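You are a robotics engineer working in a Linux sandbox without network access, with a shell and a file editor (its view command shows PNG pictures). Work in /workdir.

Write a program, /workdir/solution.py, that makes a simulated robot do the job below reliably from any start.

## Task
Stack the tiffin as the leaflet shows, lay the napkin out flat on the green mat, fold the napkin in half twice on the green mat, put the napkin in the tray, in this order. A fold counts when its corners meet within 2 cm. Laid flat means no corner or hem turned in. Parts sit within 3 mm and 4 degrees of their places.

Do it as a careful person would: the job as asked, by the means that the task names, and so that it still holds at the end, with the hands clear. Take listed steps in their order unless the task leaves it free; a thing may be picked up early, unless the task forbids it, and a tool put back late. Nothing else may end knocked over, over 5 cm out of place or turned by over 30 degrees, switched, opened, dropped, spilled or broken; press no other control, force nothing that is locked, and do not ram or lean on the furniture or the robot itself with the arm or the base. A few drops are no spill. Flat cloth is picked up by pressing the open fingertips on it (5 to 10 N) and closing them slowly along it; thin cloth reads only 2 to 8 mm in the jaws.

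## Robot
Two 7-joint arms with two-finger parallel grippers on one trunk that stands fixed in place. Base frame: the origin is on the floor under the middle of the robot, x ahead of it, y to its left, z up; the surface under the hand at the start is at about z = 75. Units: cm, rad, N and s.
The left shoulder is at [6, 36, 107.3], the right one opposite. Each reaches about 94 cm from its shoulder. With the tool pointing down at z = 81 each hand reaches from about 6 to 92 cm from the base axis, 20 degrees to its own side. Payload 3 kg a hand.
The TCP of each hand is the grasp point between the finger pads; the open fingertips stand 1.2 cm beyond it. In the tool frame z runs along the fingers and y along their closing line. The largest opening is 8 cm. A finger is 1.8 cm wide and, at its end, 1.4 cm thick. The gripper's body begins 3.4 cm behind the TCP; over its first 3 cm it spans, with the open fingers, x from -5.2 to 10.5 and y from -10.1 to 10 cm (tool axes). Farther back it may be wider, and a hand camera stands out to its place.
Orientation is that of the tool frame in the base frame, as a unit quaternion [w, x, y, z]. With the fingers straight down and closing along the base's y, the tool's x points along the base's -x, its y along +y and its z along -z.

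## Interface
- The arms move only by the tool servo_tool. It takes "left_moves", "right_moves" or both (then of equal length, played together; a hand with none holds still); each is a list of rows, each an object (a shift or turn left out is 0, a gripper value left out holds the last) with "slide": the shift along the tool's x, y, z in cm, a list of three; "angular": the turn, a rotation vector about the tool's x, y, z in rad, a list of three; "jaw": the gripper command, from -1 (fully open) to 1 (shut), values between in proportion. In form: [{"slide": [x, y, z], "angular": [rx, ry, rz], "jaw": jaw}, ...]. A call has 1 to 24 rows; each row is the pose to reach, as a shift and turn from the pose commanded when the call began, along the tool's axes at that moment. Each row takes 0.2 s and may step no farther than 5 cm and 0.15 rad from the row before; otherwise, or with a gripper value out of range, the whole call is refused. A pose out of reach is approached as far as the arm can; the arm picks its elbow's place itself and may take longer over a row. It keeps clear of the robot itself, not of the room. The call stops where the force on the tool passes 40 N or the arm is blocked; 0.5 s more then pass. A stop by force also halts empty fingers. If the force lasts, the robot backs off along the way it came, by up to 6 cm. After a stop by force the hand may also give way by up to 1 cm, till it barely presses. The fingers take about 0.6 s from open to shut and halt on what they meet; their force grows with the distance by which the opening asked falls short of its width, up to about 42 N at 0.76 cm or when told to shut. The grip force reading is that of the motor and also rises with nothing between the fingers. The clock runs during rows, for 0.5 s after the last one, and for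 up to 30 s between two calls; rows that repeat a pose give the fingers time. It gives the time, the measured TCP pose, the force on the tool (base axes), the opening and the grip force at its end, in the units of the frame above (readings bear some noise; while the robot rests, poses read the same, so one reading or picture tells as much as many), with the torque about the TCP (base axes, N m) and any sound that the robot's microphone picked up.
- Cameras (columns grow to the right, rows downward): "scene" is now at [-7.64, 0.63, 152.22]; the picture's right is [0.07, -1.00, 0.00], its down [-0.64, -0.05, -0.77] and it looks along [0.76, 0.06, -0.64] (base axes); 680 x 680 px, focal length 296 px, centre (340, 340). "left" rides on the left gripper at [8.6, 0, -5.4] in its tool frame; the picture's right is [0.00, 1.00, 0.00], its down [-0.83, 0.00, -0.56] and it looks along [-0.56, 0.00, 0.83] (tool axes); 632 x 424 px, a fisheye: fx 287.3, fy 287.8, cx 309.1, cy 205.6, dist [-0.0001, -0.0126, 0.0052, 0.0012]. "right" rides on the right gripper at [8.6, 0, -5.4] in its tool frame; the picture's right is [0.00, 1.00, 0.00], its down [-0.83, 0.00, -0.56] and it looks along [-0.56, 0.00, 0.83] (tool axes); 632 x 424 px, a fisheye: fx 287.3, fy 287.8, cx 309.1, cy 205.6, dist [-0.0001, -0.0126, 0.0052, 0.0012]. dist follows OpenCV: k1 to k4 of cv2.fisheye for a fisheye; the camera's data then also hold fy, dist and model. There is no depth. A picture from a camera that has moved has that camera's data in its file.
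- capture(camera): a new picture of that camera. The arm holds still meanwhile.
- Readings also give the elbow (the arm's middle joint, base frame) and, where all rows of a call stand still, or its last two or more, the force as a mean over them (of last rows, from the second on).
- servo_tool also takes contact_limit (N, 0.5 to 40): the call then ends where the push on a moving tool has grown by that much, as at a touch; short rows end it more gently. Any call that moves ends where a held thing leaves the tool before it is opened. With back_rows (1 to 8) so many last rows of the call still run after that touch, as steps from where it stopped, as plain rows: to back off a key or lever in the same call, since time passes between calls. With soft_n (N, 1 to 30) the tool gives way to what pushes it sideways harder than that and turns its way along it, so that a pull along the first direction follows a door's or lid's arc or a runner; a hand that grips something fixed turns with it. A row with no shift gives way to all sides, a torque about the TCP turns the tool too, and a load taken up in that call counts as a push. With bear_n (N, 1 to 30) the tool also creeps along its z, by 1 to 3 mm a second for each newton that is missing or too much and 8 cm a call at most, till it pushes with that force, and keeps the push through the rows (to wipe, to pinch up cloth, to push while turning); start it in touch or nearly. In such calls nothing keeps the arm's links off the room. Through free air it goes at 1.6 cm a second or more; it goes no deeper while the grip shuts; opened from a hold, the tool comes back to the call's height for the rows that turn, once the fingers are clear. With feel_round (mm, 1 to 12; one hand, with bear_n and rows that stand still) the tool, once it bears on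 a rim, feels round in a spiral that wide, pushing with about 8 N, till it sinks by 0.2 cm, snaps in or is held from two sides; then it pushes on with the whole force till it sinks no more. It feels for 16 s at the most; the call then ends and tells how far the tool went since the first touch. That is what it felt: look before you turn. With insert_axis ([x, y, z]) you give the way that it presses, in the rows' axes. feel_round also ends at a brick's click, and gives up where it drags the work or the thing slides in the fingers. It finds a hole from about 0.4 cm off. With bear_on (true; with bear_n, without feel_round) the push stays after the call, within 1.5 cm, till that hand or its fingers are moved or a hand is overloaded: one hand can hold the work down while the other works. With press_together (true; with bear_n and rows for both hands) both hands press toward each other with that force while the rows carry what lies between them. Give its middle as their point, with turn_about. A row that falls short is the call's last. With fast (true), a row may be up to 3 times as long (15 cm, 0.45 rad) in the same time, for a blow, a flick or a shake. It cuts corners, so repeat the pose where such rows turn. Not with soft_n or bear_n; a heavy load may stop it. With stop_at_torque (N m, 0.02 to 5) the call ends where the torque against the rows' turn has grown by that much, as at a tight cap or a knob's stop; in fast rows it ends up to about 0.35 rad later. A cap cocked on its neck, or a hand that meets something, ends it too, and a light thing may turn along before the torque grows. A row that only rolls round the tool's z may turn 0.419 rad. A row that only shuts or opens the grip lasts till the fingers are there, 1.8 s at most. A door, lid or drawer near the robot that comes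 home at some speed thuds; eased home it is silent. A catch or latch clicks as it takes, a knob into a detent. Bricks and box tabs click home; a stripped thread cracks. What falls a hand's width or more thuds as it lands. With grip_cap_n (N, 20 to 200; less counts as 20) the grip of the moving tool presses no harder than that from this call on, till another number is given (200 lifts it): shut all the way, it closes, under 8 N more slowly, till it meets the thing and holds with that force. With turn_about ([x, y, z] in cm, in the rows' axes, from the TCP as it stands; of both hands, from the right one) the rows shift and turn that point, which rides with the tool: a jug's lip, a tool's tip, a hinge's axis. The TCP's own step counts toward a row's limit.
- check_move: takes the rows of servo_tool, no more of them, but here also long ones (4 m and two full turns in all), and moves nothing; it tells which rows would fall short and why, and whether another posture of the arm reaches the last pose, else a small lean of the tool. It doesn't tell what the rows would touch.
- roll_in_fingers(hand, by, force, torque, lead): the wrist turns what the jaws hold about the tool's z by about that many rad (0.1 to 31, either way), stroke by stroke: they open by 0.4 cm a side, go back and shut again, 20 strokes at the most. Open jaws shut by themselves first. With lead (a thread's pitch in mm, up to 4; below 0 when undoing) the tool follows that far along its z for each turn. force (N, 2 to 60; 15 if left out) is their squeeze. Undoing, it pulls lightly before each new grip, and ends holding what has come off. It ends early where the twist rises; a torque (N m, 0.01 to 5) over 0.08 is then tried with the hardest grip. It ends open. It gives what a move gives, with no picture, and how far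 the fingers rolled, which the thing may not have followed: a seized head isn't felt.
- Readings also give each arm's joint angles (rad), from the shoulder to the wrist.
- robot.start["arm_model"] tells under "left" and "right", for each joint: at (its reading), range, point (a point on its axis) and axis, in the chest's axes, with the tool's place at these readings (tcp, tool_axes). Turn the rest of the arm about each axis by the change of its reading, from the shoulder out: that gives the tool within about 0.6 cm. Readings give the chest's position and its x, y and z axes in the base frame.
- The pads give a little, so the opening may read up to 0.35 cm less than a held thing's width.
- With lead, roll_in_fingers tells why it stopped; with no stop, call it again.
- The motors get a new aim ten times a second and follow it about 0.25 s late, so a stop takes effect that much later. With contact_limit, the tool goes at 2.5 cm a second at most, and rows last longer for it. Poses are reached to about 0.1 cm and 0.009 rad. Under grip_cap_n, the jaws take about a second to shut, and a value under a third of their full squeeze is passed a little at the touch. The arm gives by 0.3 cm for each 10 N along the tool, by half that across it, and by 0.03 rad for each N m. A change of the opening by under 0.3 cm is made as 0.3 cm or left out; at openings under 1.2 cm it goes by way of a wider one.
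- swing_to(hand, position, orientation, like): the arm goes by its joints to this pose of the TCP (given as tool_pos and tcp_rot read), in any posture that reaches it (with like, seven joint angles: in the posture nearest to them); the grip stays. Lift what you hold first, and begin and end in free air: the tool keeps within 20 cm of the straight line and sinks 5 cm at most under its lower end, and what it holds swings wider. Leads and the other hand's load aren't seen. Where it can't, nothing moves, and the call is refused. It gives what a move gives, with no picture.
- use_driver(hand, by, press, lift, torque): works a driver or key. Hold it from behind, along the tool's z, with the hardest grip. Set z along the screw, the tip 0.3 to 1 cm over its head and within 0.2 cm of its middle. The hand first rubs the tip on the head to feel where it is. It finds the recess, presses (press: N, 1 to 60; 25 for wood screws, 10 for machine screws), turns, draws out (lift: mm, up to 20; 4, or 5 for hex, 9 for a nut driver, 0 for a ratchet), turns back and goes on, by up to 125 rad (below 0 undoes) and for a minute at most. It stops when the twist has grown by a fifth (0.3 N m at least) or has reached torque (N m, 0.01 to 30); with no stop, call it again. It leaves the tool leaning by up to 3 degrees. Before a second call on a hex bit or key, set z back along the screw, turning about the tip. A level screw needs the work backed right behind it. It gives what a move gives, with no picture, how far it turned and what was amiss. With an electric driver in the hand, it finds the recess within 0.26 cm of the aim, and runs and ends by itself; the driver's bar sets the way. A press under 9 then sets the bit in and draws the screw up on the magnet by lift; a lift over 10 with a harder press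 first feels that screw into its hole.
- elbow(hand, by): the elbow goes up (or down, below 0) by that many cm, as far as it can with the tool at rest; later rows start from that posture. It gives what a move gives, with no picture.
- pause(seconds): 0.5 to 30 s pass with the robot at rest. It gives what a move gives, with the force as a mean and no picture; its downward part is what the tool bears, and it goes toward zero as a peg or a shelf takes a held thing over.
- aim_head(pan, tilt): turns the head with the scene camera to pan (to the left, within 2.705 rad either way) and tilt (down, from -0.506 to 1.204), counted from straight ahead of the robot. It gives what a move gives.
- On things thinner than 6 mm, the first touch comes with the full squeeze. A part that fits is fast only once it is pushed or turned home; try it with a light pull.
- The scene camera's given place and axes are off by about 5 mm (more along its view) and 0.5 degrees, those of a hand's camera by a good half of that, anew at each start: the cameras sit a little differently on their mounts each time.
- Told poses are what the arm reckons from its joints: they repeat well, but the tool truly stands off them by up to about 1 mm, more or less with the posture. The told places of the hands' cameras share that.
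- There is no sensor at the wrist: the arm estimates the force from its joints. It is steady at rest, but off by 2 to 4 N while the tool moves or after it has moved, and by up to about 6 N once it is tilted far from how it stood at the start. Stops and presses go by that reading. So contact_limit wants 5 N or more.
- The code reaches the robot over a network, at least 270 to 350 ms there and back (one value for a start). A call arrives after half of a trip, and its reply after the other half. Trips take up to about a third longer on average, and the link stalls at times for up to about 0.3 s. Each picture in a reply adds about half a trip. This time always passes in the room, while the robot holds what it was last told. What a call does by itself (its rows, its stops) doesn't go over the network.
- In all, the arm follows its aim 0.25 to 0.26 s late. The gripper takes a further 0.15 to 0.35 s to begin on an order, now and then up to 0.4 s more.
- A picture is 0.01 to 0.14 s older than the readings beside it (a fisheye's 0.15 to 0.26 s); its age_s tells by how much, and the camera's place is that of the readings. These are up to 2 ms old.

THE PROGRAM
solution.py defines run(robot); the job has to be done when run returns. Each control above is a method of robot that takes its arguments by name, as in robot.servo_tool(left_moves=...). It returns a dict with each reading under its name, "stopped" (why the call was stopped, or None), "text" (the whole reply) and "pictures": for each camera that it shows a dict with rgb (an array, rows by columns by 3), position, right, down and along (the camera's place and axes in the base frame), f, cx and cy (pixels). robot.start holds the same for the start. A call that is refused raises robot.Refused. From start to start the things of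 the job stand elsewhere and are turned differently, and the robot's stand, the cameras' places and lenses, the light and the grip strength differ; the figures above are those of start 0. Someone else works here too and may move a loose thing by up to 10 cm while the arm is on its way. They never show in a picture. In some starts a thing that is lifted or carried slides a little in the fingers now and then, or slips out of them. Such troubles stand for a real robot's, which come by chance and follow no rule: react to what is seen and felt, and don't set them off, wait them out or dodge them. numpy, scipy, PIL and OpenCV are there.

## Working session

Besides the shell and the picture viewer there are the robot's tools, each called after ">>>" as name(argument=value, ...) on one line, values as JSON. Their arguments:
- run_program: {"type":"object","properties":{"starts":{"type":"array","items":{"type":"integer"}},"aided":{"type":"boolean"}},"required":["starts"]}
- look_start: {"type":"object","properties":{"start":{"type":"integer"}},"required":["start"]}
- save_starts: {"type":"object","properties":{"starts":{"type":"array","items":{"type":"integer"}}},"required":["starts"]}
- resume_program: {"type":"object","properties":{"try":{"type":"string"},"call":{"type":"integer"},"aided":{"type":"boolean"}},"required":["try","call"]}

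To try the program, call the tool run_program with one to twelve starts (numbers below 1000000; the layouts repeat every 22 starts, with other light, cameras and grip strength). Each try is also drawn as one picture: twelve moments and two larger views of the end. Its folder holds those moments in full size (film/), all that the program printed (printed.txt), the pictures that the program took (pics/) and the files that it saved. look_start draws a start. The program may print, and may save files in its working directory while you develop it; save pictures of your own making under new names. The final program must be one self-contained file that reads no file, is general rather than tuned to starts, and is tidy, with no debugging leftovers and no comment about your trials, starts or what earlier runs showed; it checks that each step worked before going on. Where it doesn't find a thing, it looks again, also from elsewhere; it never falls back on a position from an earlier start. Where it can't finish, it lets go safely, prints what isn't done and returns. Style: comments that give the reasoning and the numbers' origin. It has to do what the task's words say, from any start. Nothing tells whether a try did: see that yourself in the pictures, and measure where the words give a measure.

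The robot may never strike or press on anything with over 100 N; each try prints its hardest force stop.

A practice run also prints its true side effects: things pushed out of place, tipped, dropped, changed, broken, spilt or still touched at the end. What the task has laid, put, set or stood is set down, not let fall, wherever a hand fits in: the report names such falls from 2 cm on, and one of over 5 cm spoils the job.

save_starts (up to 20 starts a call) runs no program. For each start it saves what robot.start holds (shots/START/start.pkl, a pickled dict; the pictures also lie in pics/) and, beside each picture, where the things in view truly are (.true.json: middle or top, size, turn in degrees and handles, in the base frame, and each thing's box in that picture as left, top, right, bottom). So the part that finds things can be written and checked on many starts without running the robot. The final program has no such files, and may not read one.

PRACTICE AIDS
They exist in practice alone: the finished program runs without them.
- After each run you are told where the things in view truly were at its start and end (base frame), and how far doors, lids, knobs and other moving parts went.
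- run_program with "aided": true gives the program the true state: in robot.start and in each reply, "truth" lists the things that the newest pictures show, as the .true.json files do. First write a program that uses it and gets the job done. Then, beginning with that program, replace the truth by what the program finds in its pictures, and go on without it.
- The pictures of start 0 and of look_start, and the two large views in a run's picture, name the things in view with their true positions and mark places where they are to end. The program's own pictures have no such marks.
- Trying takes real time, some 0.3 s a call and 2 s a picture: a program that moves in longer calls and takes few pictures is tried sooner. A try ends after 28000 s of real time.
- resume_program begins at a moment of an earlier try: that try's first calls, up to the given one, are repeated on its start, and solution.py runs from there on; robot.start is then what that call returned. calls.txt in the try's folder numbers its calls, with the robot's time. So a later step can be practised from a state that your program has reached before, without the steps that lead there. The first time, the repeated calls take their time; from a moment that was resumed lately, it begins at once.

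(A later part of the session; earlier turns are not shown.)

```bash
cd /workdir; wc -l src/*.py dev/x6.py dev/x8.py dev/dbg.py; cat src/h_napkin.py
```

```text
   159 src/a_core.py
   225 src/b_camera.py
    69 src/c_find.py
   131 src/d_cell.py
   241 src/e_tiffin.py
   243 src/f_sight.py
   254 src/g_cloth.py
   484 src/h_napkin.py
    34 dev/x6.py
    90 dev/x8.py
    47 dev/dbg.py
  1977 total


# ---------------------------------------------------------------- the napkin

class Napkin:
    """Lays the napkin flat, folds it twice and puts it in the tray. What goes wrong is begun anew."""

    def __init__(self, cell):
        self.cell, self.arms, self.fingers = cell, cell.arms, Fingers(cell)
        self.mat = cell.mat[:2]
        self.near_edge = self.mat[0] - cell.mat[3] / 2
        # The napkin's line on the mat, which leaves the hands room beside the tiffin.
        self.lane = self.mat[1] - 1.4
        self.place = None
        self.tray = None
        self.stripes = None             # where the stripes run, counted from the napkin's middle
        self.shift = 0.0                # how far to the left the first fold lays the upper half on the lower
        self.side = 1.0                 # the half that the second fold turns over: 1 is the left, -1 the right
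        self.open_corner = self.mat     # where the napkin's corners were last meant to meet

    def finish(self):
        self.find_tray()
        for _ in range(8):
            flat = self.spread()
            strip = self.fold_across(flat)
            quarter = strip and self.fold_along(strip)
            if quarter and self.put_in_tray(quarter):
                return
            self.fingers.put_down()
        raise GiveUp('the napkin does not stay folded')

    # ------------------------------------------------------------ looking

    def nearer(self, xy):
        return 'left' if xy[1] > 5 else 'right'

    def find_tray(self, hands=HANDS):
        places = ([self.tray[0]] if self.tray else []) + [self.mat + (-9, y) for y in (-33, -45, -22, 33)]
        for place in places:
            hand = self.nearer(place) if len(hands) > 1 else hands[0]
            self.tray = find_tray(self.cell.look(hand, place, 32, back=6), place)
            if self.tray is not None:
                rim = box_points((-10.2, 10.2), (-10.2, 10.2), (TRAY_RIM, TRAY_RIM), (15, 15, 1))
                rim = rim[np.abs(rim[:, :2]).max(1) > 10]
                self.cell.obstacles['tray'] = turned(rim, self.tray[1]) + lifted(self.tray[0], 0.0)
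                return
        raise GiveUp('the tray is not to be seen')

    def look(self, z=CLOTH):
        """A sight of the whole napkin: where it was last, else anywhere on the table."""
        places = [self.place] * (self.place is not None) \
            + [self.mat + shift for shift in ((14, -34), (0, 0), (-22, 0), (-12, -36), (10, 34), (-22, 30))]
        for place in places:
            hand = self.nearer(place)
            for turn in (0.0, 0.7, -0.7):
                sight = Sight(self.cell.look(hand, place, 32, turn - 0.7 * azimuth(hand, place), 7), place, z)
                if not sight.found:
                    break
                if sight.whole and dist(sight.centre, place) < 9:
                    self.place = sight.centre
                    return sight
                place = sight.centre
        raise GiveUp('the napkin is not to be seen')

    # ------------------------------------------------------------ laying it flat

    def spread(self):
        """Works on the napkin till it lies flat on the mat, and gives its square."""
        turned_over = False
        for _ in range(14):
            sight = self.look()
            size = bounding_box(sight.border)[2]
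            folded = sight.area > 0.8 * size.prod() and size.min() < 17.0
            wide = sight.area > 0.52 * NAPKIN ** 2 and not folded
            if wide:
                square = Square(sight)
                if turned_over and square.fit > 0.75 and square.gaps.max() < 7.0 and self.depth_on_mat(square.corners) > -1.5:
                    sight, square = self.smooth(sight, square)
                if self.is_flat(square) and self.depth_on_mat(square.corners) > -0.5:
                    return square
            turned_over = wide and self.turn_over(sight)
            if not turned_over:
                self.open_up(sight, folded)
            self.fingers.put_down()
        raise GiveUp('the napkin does not come to lie flat')

    def depth_on_mat(self, points):
        offsets = turned(lifted(np.atleast_2d(points) - self.mat, 0.0), -self.cell.mat[2])[:, :2]
        return (self.cell.mat[3:] / 2 - np.abs(offsets)).min()

    def pin_inside(self, edge, out):
        """Where the inner pad goes for taking this edge: 4.5 inside it, unless the pads would then straddle the mat's edge.

        There the outer one would pass over the cloth, so the pinch moves on till it has 4 cm of the mat.
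        """
        pins = [edge - out * span for span in (4.5, 5.5, 6.5, 3.5, 7.5, 8.5)]
        return next((pin for pin in pins if self.depth_on_mat(edge) > -0.4 or not -1.4 < self.depth_on_mat(pin) < 3.9), pins[0])

    def take_corner(self, sight, folded):
        """Takes the best corner in reach: by its looks, by how far it sticks out and how near it is. Gives the hand, or None.

        Of a folded napkin it pinches only the top layer, by its open corner.
        """
        def order(tip):
            if folded:
                return dist(tip.place, self.open_corner)
            if sight.area > 0.3 * NAPKIN ** 2:      # half open, it is mostly a triangle, whose square corner is double
                return -dist(tip.place, sight.centre)
            return 0.02 * tip.place[0] - tip.likeness - 0.04 * dist(tip.place, sight.centre)

        for hand, tip in itertools.product(('right', 'left'), sorted(sight.tips(), key=order)):
            pin, z = (tip.place - tip.out * 8.5, CLOTH + 0.4) if folded else (self.pin_inside(tip.place, tip.out), CLOTH)
            plan = self.fingers.stance([hand], tip.out, lambda stance: [by_pad(stance, pin, z, tip.out, w) for w in (5.4, 0.0)], 5.4)
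            if plan:
                print('tip', hand, tip, folded)
                taken = self.fingers.gather({hand: by_pad(plan[1], pin, z, tip.out, 5.4)}, 5.4, {hand: tip.out * (folded - 1)})
                return hand if taken else None
        raise GiveUp('the napkin is out of reach')

    def trail(self):
        """Hangs the napkin from the right hand and trails it out from the mat towards that arm's shoulder."""
        arms, y = self.arms, max(self.mat[1] - 14.0, -16.5)     # farther right the left hand doesn't reach its tail
        end = np.array([max(self.near_edge - 13.0, 6.0 + math.sqrt(max(46.0 ** 2 - (y + 36.0) ** 2, 0.0))), y])
        yaw, way = 0.6, heading(0.6)
        self.place = end + way * 17.0
        here, start = arms.at['right'], within_reach('right', end + way * 34.0, TABLE + 37.0, yaw)
        return arms.go('right', within_reach('right', here[:2], TABLE + 20.0, here[3]),
                       within_reach('right', here[:2] + 0.2 * (start[:2] - here[:2]), start[2], here[3]),
                       start, start, start, step=3.5) \
            and arms.go('right', within_reach('right', end + way * 31.0, TABLE + 27.0, yaw),
                        pose(end + way * 15.0, TABLE + 12.0, yaw), pose(end, TABLE + 3.8, yaw), step=2.5) \
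            and arms.holds('right')

    def look_past(self, hand):
        """A sight of the napkin while the other hand holds it."""
        view = self.place + ((0, 8) if hand == 'left' else (-2, -13))
        return Sight(self.cell.look(hand, view, 31, -0.5 * azimuth(hand, self.place), 7), self.place)

    def take_second(self, hand, choose, top_layer):
        """Takes the first of the corners `choose(sight)` that there is room at, while the other hand holds on.

        A pad that sweeps in from outside takes all the layers, one that starts on the cloth only the top one.
        """
        for _ in range(2):
            sight = self.look_past(hand)
            grips = (self.second_grip(hand, sight, tip, top_layer) for tip in choose(sight))
            grip = next(filter(None, grips), None)
            if grip is None or not self.arms.holds(OTHER[hand]):
                return False
            if self.fingers.gather(*grip):
                return True
        return False

    def second_grip(self, hand, sight, tip, top_layer):
        """What Fingers.gather needs for taking this corner across the line from the other hand, or None."""
        holder = self.arms.at[OTHER[hand]]
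        line = unit(tip.place - holder[:2])
        if dist(tip.place, holder[:2]) < 18.5 or not 0.2 < bearing(line * SIDE[hand]) < 2.0:
            return None
        out = across(line) * np.sign(across(line) @ (tip.place - sight.centre))
        edge, back = (edge_in_lane(sight.border, tip.place - line * 2.4, way, 0.5) for way in (out, -out))
        span = np.clip(dist(edge, back) - 1.2, 3.0, 5.4 if top_layer else 4.5)
        opening = span + (-0.4 if top_layer else 0.9)
        upright = paired(hand, edge - out * span, CLOTH, out, opening)
        away = by_pad(pose((0, 0), 0, upright[3], line * -0.25), edge - out * span, CLOTH, out, opening)
        for p, room in ((upright, 4.5), (away, 3.0)):
            if hands_gap(p, holder) > room and reaches(hand, p) and self.cell.clearance(p, opening) > 0.3:
                print('second', tip, p, span)
                # Straight from above, the right hand would meet the left forearm.
                return {hand: p}, opening, {hand: out if top_layer else -out}, line * 7.0 * (hand == 'right')
        return None

    def open_up(self, sight, folded):
        """Opens a crumpled napkin.

        Trailed by one corner it shows a second, mostly the opposite one. Stretched between these it
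        lies down as a triangle, whose apex is a neighbour of both.
        """
        arms = self.arms

        def tails(sight):
            # The next corner along a hem is about 24 from the fingers.
            return sorted(sight.tips(), key=lambda tip: 0.05 * abs(dist(tip.place, arms.at['right'][:2]) - 24.0) - tip.likeness)

        def apexes(sight):
            # Of two the left one is the better: no layer lies across its hem, to hang over it afterwards.
            tips = [tip for tip in sight.tips() if tip.out[0] < -0.6 and dist(tip.place, arms.at['left'][:2]) < 27.5]
            return sorted(tips, key=lambda tip: -tip.place @ heading(2.6)) if sight.area < 0.57 * NAPKIN ** 2 else []

        # With the apex farther left than this, the right wrist would meet the left forearm.
        ends = self.take_corner(sight, folded) == 'right' and self.trail() and self.take_second('left', tails, False) \
            and self.lay_by_two(np.array([self.mat[0] + 5.5, min(self.mat[1] - 3.5, 9.0)]), NAPKIN - 4.5)
        if not ends:
            return
        self.release({'right': ends['right']}, 3.0)
        # The left hand holds on, turned and leaning so as to leave room at the apex.
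        arms.go('left', shifted(arms.at['left'], AHEAD * 3.0, MAT + 3.0),
                pose(ends['left'] + AHEAD * 3.5, MAT + 3.0, 1.1, heading(1.1) * -0.12), step=1.5)
        if self.take_second('right', apexes, True):
            self.release(self.lay_by_two(self.mat + (7.0, -3.5), NAPKIN - 4.5), 4.3)

    def lay_by_two(self, middle, hang, most=30.0):
        """Stretches what the hands hold and lays it towards the leaflet, till they stand either side of `middle`.

        Gives {hand: place}.
        """
        left = np.array([middle[0], self.mat[1] + 10.0])        # the left hand's body then just passes the tiffin
        span = min(self.fingers.hang_up(left - AHEAD * (hang + 5.0), hang + 3.0, most), 26.0)
        left[1] = min(left[1], middle[1] + span / 2)
        self.place = left - (9.0, 11.5)
        return self.lay_pair({'left': left, 'right': left - LEFT * span}, hang)

    def lay_pair(self, ends, hang, way=AHEAD, run_up=5.0):
        def pose_at(hand, back, height, pitch):
            p = paired(hand, ends[hand] - way * back, MAT + height, way, 0.0, 0.33 * pitch)
            return aloft(hand, p[:2], p[2], p[3]) if height > 18 or height > 8 and stretch(hand, p) > 70 else p

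        return ends if self.fingers.lay(lambda *point: {hand: pose_at(hand, *point) for hand in ends}, hang, run_up) else {}

    def release(self, ends, run, way=AHEAD):
        if ends:
            self.fingers.sweep(lambda ahead, height, opening: {
                hand: paired(hand, end + way * ahead, MAT + height, way, opening, 0.35) for hand, end in ends.items()}, run, 3.5)

    def fit_together(self, poses, opening):
        return hands_gap(*poses.values()) > 3.0 and all(
            self.cell.clearance(p, opening) > 0.3 and stretch(hand, p) < 70.5 for hand, p in poses.items())

    def hem_grips(self, sight):
        """({hand: pose} for taking the near hem at both ends, the hands' distances from its corners), or None."""
        left, right = (sight.border[np.argmax(sight.border @ (-1, SIDE[hand]))] for hand in HANDS)
        line = unit(left - right)
        out = across(line)
        # The left hand may need more room beside the tiffin, and on a short hem both need more between them.
        for insets in ((2.2, 2.2), (3.4, 2.2), (2.2, 1.2), (1.2, 1.2), (4.6, 2.2), (3.4, 1.2), (5.4, 1.2)):
            poses = {hand: paired(hand, self.pin_inside(edge_in_lane(sight.border, spot, out), out), CLOTH, out, 5.4)
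                     for hand, spot in zip(HANDS, (left - line * insets[0], right + line * insets[1]))}
            if self.fit_together(poses, 5.4):
                return poses, insets
        return None

    def turn_over(self, sight):
        """Takes the near hem at both ends, lets the napkin hang and lays it on the mat, other side up.

        So the hem that was held ends folded back on top, where a stroke turns it out; laid with the same
        side up, it would be tucked under. False if the hands don't fit.
        """
        span, fingers, grips = 4.5, self.fingers, self.hem_grips(sight)
        if grips is None:
            return False
        poses, insets = grips
        if fingers.gather(poses, span + 0.9, {hand: across(heading(p[3])) * -1 for hand, p in poses.items()}):
            middle = np.array([self.near_edge + 0.3 + NAPKIN - span, self.lane + (insets[1] - insets[0]) / 2])
            ends = self.lay_by_two(middle, NAPKIN - span, NAPKIN + 0.2 - sum(insets))
            self.release(ends, 4.8)
            if ends:
                fingers.open_on(lambda opening: {hand: paired(hand, end + AHEAD * (span - 10.0), CLOTH, AHEAD, opening, SKIM)
                                                 for hand, end in ends.items()}, 0.0, 8.0)
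        return True

    LIMITS = (1.2, 1.5)
    MIRROR = 0.4

    def is_flat(self, square):
        return square.gaps[::14].max() < self.LIMITS[0] and square.gaps.max() < self.LIMITS[1] and square.excess < 1.0 and square.fit > 0.88

    def smooth(self, sight, square):
        """Strokes turned-in corners and hems out, each as long as that helps. Those turned under it can't get at."""
        tried = []
        for _ in range(4):
            print('square', sight.area, square.fit, square.excess, square.gaps.reshape(4, -1).max(1), square.gaps[::14], square.gaps.sum())
            done = []
            for k in np.argsort(-square.gaps)[:np.sum(square.gaps >= 1.0)]:
                foot, gap = square.feet[k], square.gaps[k]
                fresh = all(dist(foot, other) > 7.0 or gap < before - 0.8 for other, before in tried)
                if fresh and len(done) < 5 and all(dist(foot, other) > 7.0 for other, _ in done) and self.stroke_out(square, k):
                    done.append((foot, gap))
            if not done:
                break
            tried += done
            sight = self.look()
            square = Square(sight)
            if self.is_flat(square):
                break
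        print('square', sight.area, square.fit, square.excess, square.gaps.reshape(4, -1).max(1), square.gaps[::14], square.gaps.sum())
        return sight, square

    def stroke_out(self, square, k):
        """Strokes towards the k-th point of the hems, as squarely as there is room for."""
        foot, gap, corner = square.feet[k], square.gaps[k], (k + 2) // 14 % 4
        at_corner = (k + 2) % 14 < 5 and square.gaps[14 * corner] > 0.7 * gap or k % 14 == 0
        if at_corner:
            foot, gap = square.feet[14 * corner], square.gaps[14 * corner]
        if at_corner and corner > 1 and gap < 2.4:
            # What is left at a corner that was held is mostly a ridge, which is pressed and drawn out along the hem.
            way = unit(square.corners[corner] - square.corners[3 - corner])
            edge = edge_in_lane(square.border, square.on_side(2, abs(corner - 2 - 1.3 / NAPKIN)), way, 0.6)
            print('ease', k, gap, foot, edge)
            return self.fingers.stroke(edge - way * 6.7, way, 4.0, 5.2 + gap)
        out = unit((square.corners[corner] if at_corner else square.on_side(k // 14, 0.5)) - square.centre)
        print('stroke', k, gap, foot, out)
        # A flap reaches as far inside the fold as the hem is missing outside it.
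        return any(self.fingers.stroke(foot - out * gap - way * np.clip(8.0 - 2 * gap, 2.4, 7.0), way, 0.0, 8.0, SKIM)
                   for way in (heading(bearing(out) + aside) for aside in (0.0, 0.35, -0.35, 0.7, -0.7)))

    # ------------------------------------------------------------ folding

    def fold_across(self, flat):
        """Pinches the middle line up at both its ends, 2.3 inside the hems, and lays the hanging halves down together.

        It lays them towards the robot: so the far corners, which have been held and are bent, come on top.
        """
        opening, spots = 3.6, {'left': flat.on_side(3, 0.5), 'right': flat.on_side(1, 0.5)}
        line = unit(spots['left'] - spots['right'])
        poses = {hand: paired(hand, spot - line * SIDE[hand] * 2.3 + across(line) * opening / 2, CLOTH, -across(line), opening)
                 for hand, spot in spots.items()}
        span = dist(poses['left'][:2], poses['right'][:2])
        if not self.fingers.gather(poses, opening, {hand: np.zeros(2) for hand in HANDS}):
            return None
        x = self.mat[0] - 0.7
        ends = {hand: np.array([x, self.lane + SIDE[hand] * span / 2]) for hand in HANDS}
        # Hanging, the cloth keeps about 0.7 of its shear.
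        self.place, self.stripes, self.shift = np.array([x + 5.0, self.lane]), flat.stripes, 0.7 * flat.shear + 0.2
        if not self.lay_pair(ends, NAPKIN / 2 - 2.6, -AHEAD, 3.3):
            return None
        self.release(ends, 1.0, -AHEAD)
        for y in (-6.8, 6.8):
            self.fingers.dab(np.array([x - 1.5, self.lane + y]), LEFT, 5.4, CLOTH + 0.1, AHEAD * -0.8)
        strip = Strip(self.look(CLOTH + 0.3), self.stripes)
        print('strip', strip.corners.ravel(), strip.lengths, strip.gaps, strip.excess, 'S', strip.fit, flat.shear, strip.tips.ravel())
        even = strip.lengths[1::2].max() < 14.3 and np.all(np.abs(strip.lengths[::2] - 26.8) < 1.5)
        return strip if even and strip.fit > 0.9 and strip.gaps.max() < 1.5 and strip.excess < 1.1 else None

    def fold_along(self, strip):
        """Turns half of the strip over like a page, and strokes out the end that was held.

        Round this fold the inner layer has about 1.4 less to go, so it turns the end where that layer lies back.
        """
        fingers, arms, span, run = self.fingers, self.arms, 4.7, 5.0
        self.side = side = -1.0 if self.shift > self.MIRROR else 1.0

        def lane(inset):
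            return (strip.on_side(3, inset / strip.lengths[3]), strip.on_side(1, 1 - inset / strip.lengths[1]))[::int(side)]

        def poses(stance):
            return [by_pad(stance, source, CLOTH, -way, span + 0.9, -0.035), by_pad(stance, target + way * run, MAT + 1.8, way, 4.5, 0.35)]

        for inset in (5.8, 5.0, 4.2):       # the hand may need more room beside the tiffin or the tray
            start, end = lane(inset)
            way = unit(end - start)
            source, target = start + way * span, end - way * (span + 0.9)
            hand, stance = fingers.stance(HANDS, way, poses, span + 0.9) or (None, None)
            if hand:
                break
        print('fold_along', hand, stance, inset, side)
        if hand is None or not fingers.gather({hand: poses(stance)[0]}, span + 0.9, {hand: way}):
            return None
        path = [by_pad(stance, source + (target - source) * share, MAT + height, way, 0.0, 0.33 * pitch)
                for share, height, pitch in ((0.03, 2, 0), (0.25, 7, 0.2), (0.65, 7, 0.8), (0.92, 3.5, 1), (1, 2, 1))]
        if not (arms.go(hand, *path, step=1.5) and arms.holds(hand)):
            return None
        fingers.sweep(lambda ahead, height, opening: {
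            hand: by_pad(stance, target + way * ahead, MAT + 0.4 + height, way, opening, 0.35)}, run)
        self.place, self.open_corner = end - way * 7.0, strip.tips[int(side < 0)]
        for inset in (2.3, 10.0):
            fingers.stroke(lane(inset)[1] - way * 8.3, way, 0.0, 8.0, SKIM, CLOTH + 0.4)
        fingers.dab(end - way * 11.7, across(way), 7.0, CLOTH + 0.4, way * 0.3)
        quarter, spread = self.true_up([self.open_corner, self.open_corner - (0.3, self.shift)], CLOTH)
        return quarter if quarter.is_even() and spread < 1.8 else None

    def true_up(self, hidden, floor, turn=0.0):
        """Looks at the folded napkin, and slides its top layer if that is a little off.

        `hidden` are the places of corners that lie underneath. Gives the quarter and how far its corners are apart.
        """
        for last in (False, True):
            quarter = Quarter(self.look(floor + 0.7), self.stripes, self.side, turn)
            spread = spatial.distance.pdist([*hidden, quarter.tip, quarter.open_corner]).max()
            print('quarter', quarter.corners.ravel(), quarter.lengths, quarter.gaps, quarter.excess, 'S', quarter.fit, spread,
                  (np.array([*hidden, quarter.tip]) - quarter.open_corner).ravel())
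            miss = np.mean([*hidden, quarter.open_corner], 0) - quarter.tip
            if last or spread < 1.1 or not 0.6 < np.linalg.norm(miss) < 3.0:
                return quarter, spread
            print('drag', miss)
            # A longer slide would take the inner layers along.
            self.fingers.drag(quarter.tip + unit(quarter.centre - quarter.tip) * 3.3, unit(miss) * min(np.linalg.norm(miss), 1.5), floor + 0.5)

    # ------------------------------------------------------------ into the tray

    def take_across(self, quarter, corner, floor, suits):
        """Sets a pad down on either side of a corner and squeezes it up between them. Gives (hand, stance, spot) or None.

        Only so do both pads stand on the ground, where they catch the lowest layer too.
        """
        out, opening = unit(corner - quarter.centre), 8.0
        way = across(out)
        for depth in (2.7, 2.4, 2.1, 1.8):
            left, right = (edge_in_lane(quarter.border, corner - out * depth, way * sign, 1.0) for sign in (1, -1))
            if dist(left, right) < opening - 0.8:
                break
        spot = (left + right) / 2

        def poses(stance):
            return [by_pad(stance, spot - way * opening / 2, floor, way, opening)]

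        hand, stance = self.fingers.stance(HANDS, way, poses, opening, suits) or (None, None)
        print('across', hand, stance, depth, spot)
        if hand is None or not self.fingers.gather({hand: poses(stance)[0]}, opening, {hand: np.zeros(2)}):
            return None
        return hand, stance, spot

    def tow(self, quarter):
        """Draws the folded napkin by its nearest corner over the rim and into the tray."""
        arms, (middle, turn) = self.arms, self.tray
        corner = quarter.corners[1]
        out = unit(corner - quarter.centre)
        way = heading(nearest_turn(turn + PI / 4, bearing(out), PI / 2))
        start, end = corner - out * 2.6, middle + way * 7.3
        trail, spots = start - out * 10.0, []
        for share in np.linspace(0, 1, 13)[1:]:
            spot = start * (1 - share) ** 2 + (end - way * 19.0) * 2 * share * (1 - share) + end * share ** 2
            trail = spot - unit(spot - trail) * 10.0
            height = min(1.0 + 0.7 * dist(spot, start), 4.8, 1.5 + 0.6 * dist(spot, end))
            spots.append((spot, TABLE + height, nearest_turn(bearing(spot - trail) - bearing(out), 0.0)))

        def path(hand, yaw):
            return [by_pad(leaning(hand, yaw + turned_by, lambda stance: [by_pad(stance, spot, z, way)]), spot, z, way)
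                    for spot, z, turned_by in spots]

        taken = self.take_across(quarter, corner, MAT, lambda hand, stance: all(reaches(hand, p) for p in path(hand, stance[3])))
        if not taken:
            return False
        hand, stance, _ = taken
        self.peek('taken')
        self.place = middle
        if not (arms.go(hand, *path(hand, stance[3]), step=1.0) and arms.holds(hand)):
            return False
        arms.jaws([hand], 1.5, 3.0, 4.5, 4.5, 4.5)
        arms.rise([hand], TABLE + 9, step=1.5)
        self.peek('released')
        self.fingers.dab(end - way * 0.5, across(way), 0.0, TRAY_FLOOR + 0.6, np.zeros(2))
        return True

    def carry(self, quarter, corner, floor, middle, turn, over):
        fingers, arms, out = self.fingers, self.arms, unit(corner - quarter.centre)
        way, hang = heading(bearing(out) + turn) * (-1 if over else 1), 16.6
        end = middle + way * (4.5 if over else 7.0)

        def path(stance):
            return [by_pad(stance, end - way * back, MAT + 0.4 + height, way) for back, height in (
                (hang + 1.0, hang + 5.0), (hang + 1.0, hang + 1.0), (0.57 * hang, 0.55 * hang), (3.0, 3.3), (0.0 - 1.0 * over, 1.0 + 1.3 * over))]

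        taken = self.take_across(quarter, corner, floor, lambda hand, stance: all(reaches(hand, p) for p in path(leaning(hand, stance[3] + turn, path))))
        if not taken:
            return False
        hand, stance, _ = taken
        self.peek('taken')
        here, (first, *laying) = arms.at[hand], path(leaning(hand, stance[3] + turn, path))
        if not (arms.go(hand, within_reach(hand, here[:2] - out * 2.0, here[2] + 7.0, here[3]),
                        within_reach(hand, here[:2] - out * 8.0, first[2] + 2, here[3]), step=1.5)
                and arms.go(hand, first, first, first, step=2.5) and arms.holds(hand)):
            return False
        self.place = middle
        self.peek('hanging')
        if not (arms.go(hand, *laying, step=1.2) and arms.holds(hand)):
            return False
        arms.jaws([hand], 1.5, 3.0, 4.5, 4.5, 4.5)
        arms.rise([hand], TABLE + 9, step=1.5)
        self.peek('released')
        if over:
            fingers.stroke(end - way * 4.5, way, 0.0, 8.0, SKIM, CLOTH + 0.4)
        else:
            fingers.dab(end - way * 0.5, across(way), 0.0, MAT + 0.6, np.zeros(2))
        return True

    def put_in_tray(self, quarter):
        self.find_tray()
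        if not self.tow(quarter):
            return False
        self.find_tray()
        laid = Quad(self.look(TRAY_FLOOR + 0.8).border)
        inside = turned(lifted(laid.border - self.tray[0], 0.0), -self.tray[1])[:, :2]
        print('quarter', laid.corners.ravel(), laid.lengths, laid.gaps, laid.excess, 'laid', np.abs(inside).max(), self.tray)
        return np.abs(inside).max() < TRAY / 2 - 0.6
```

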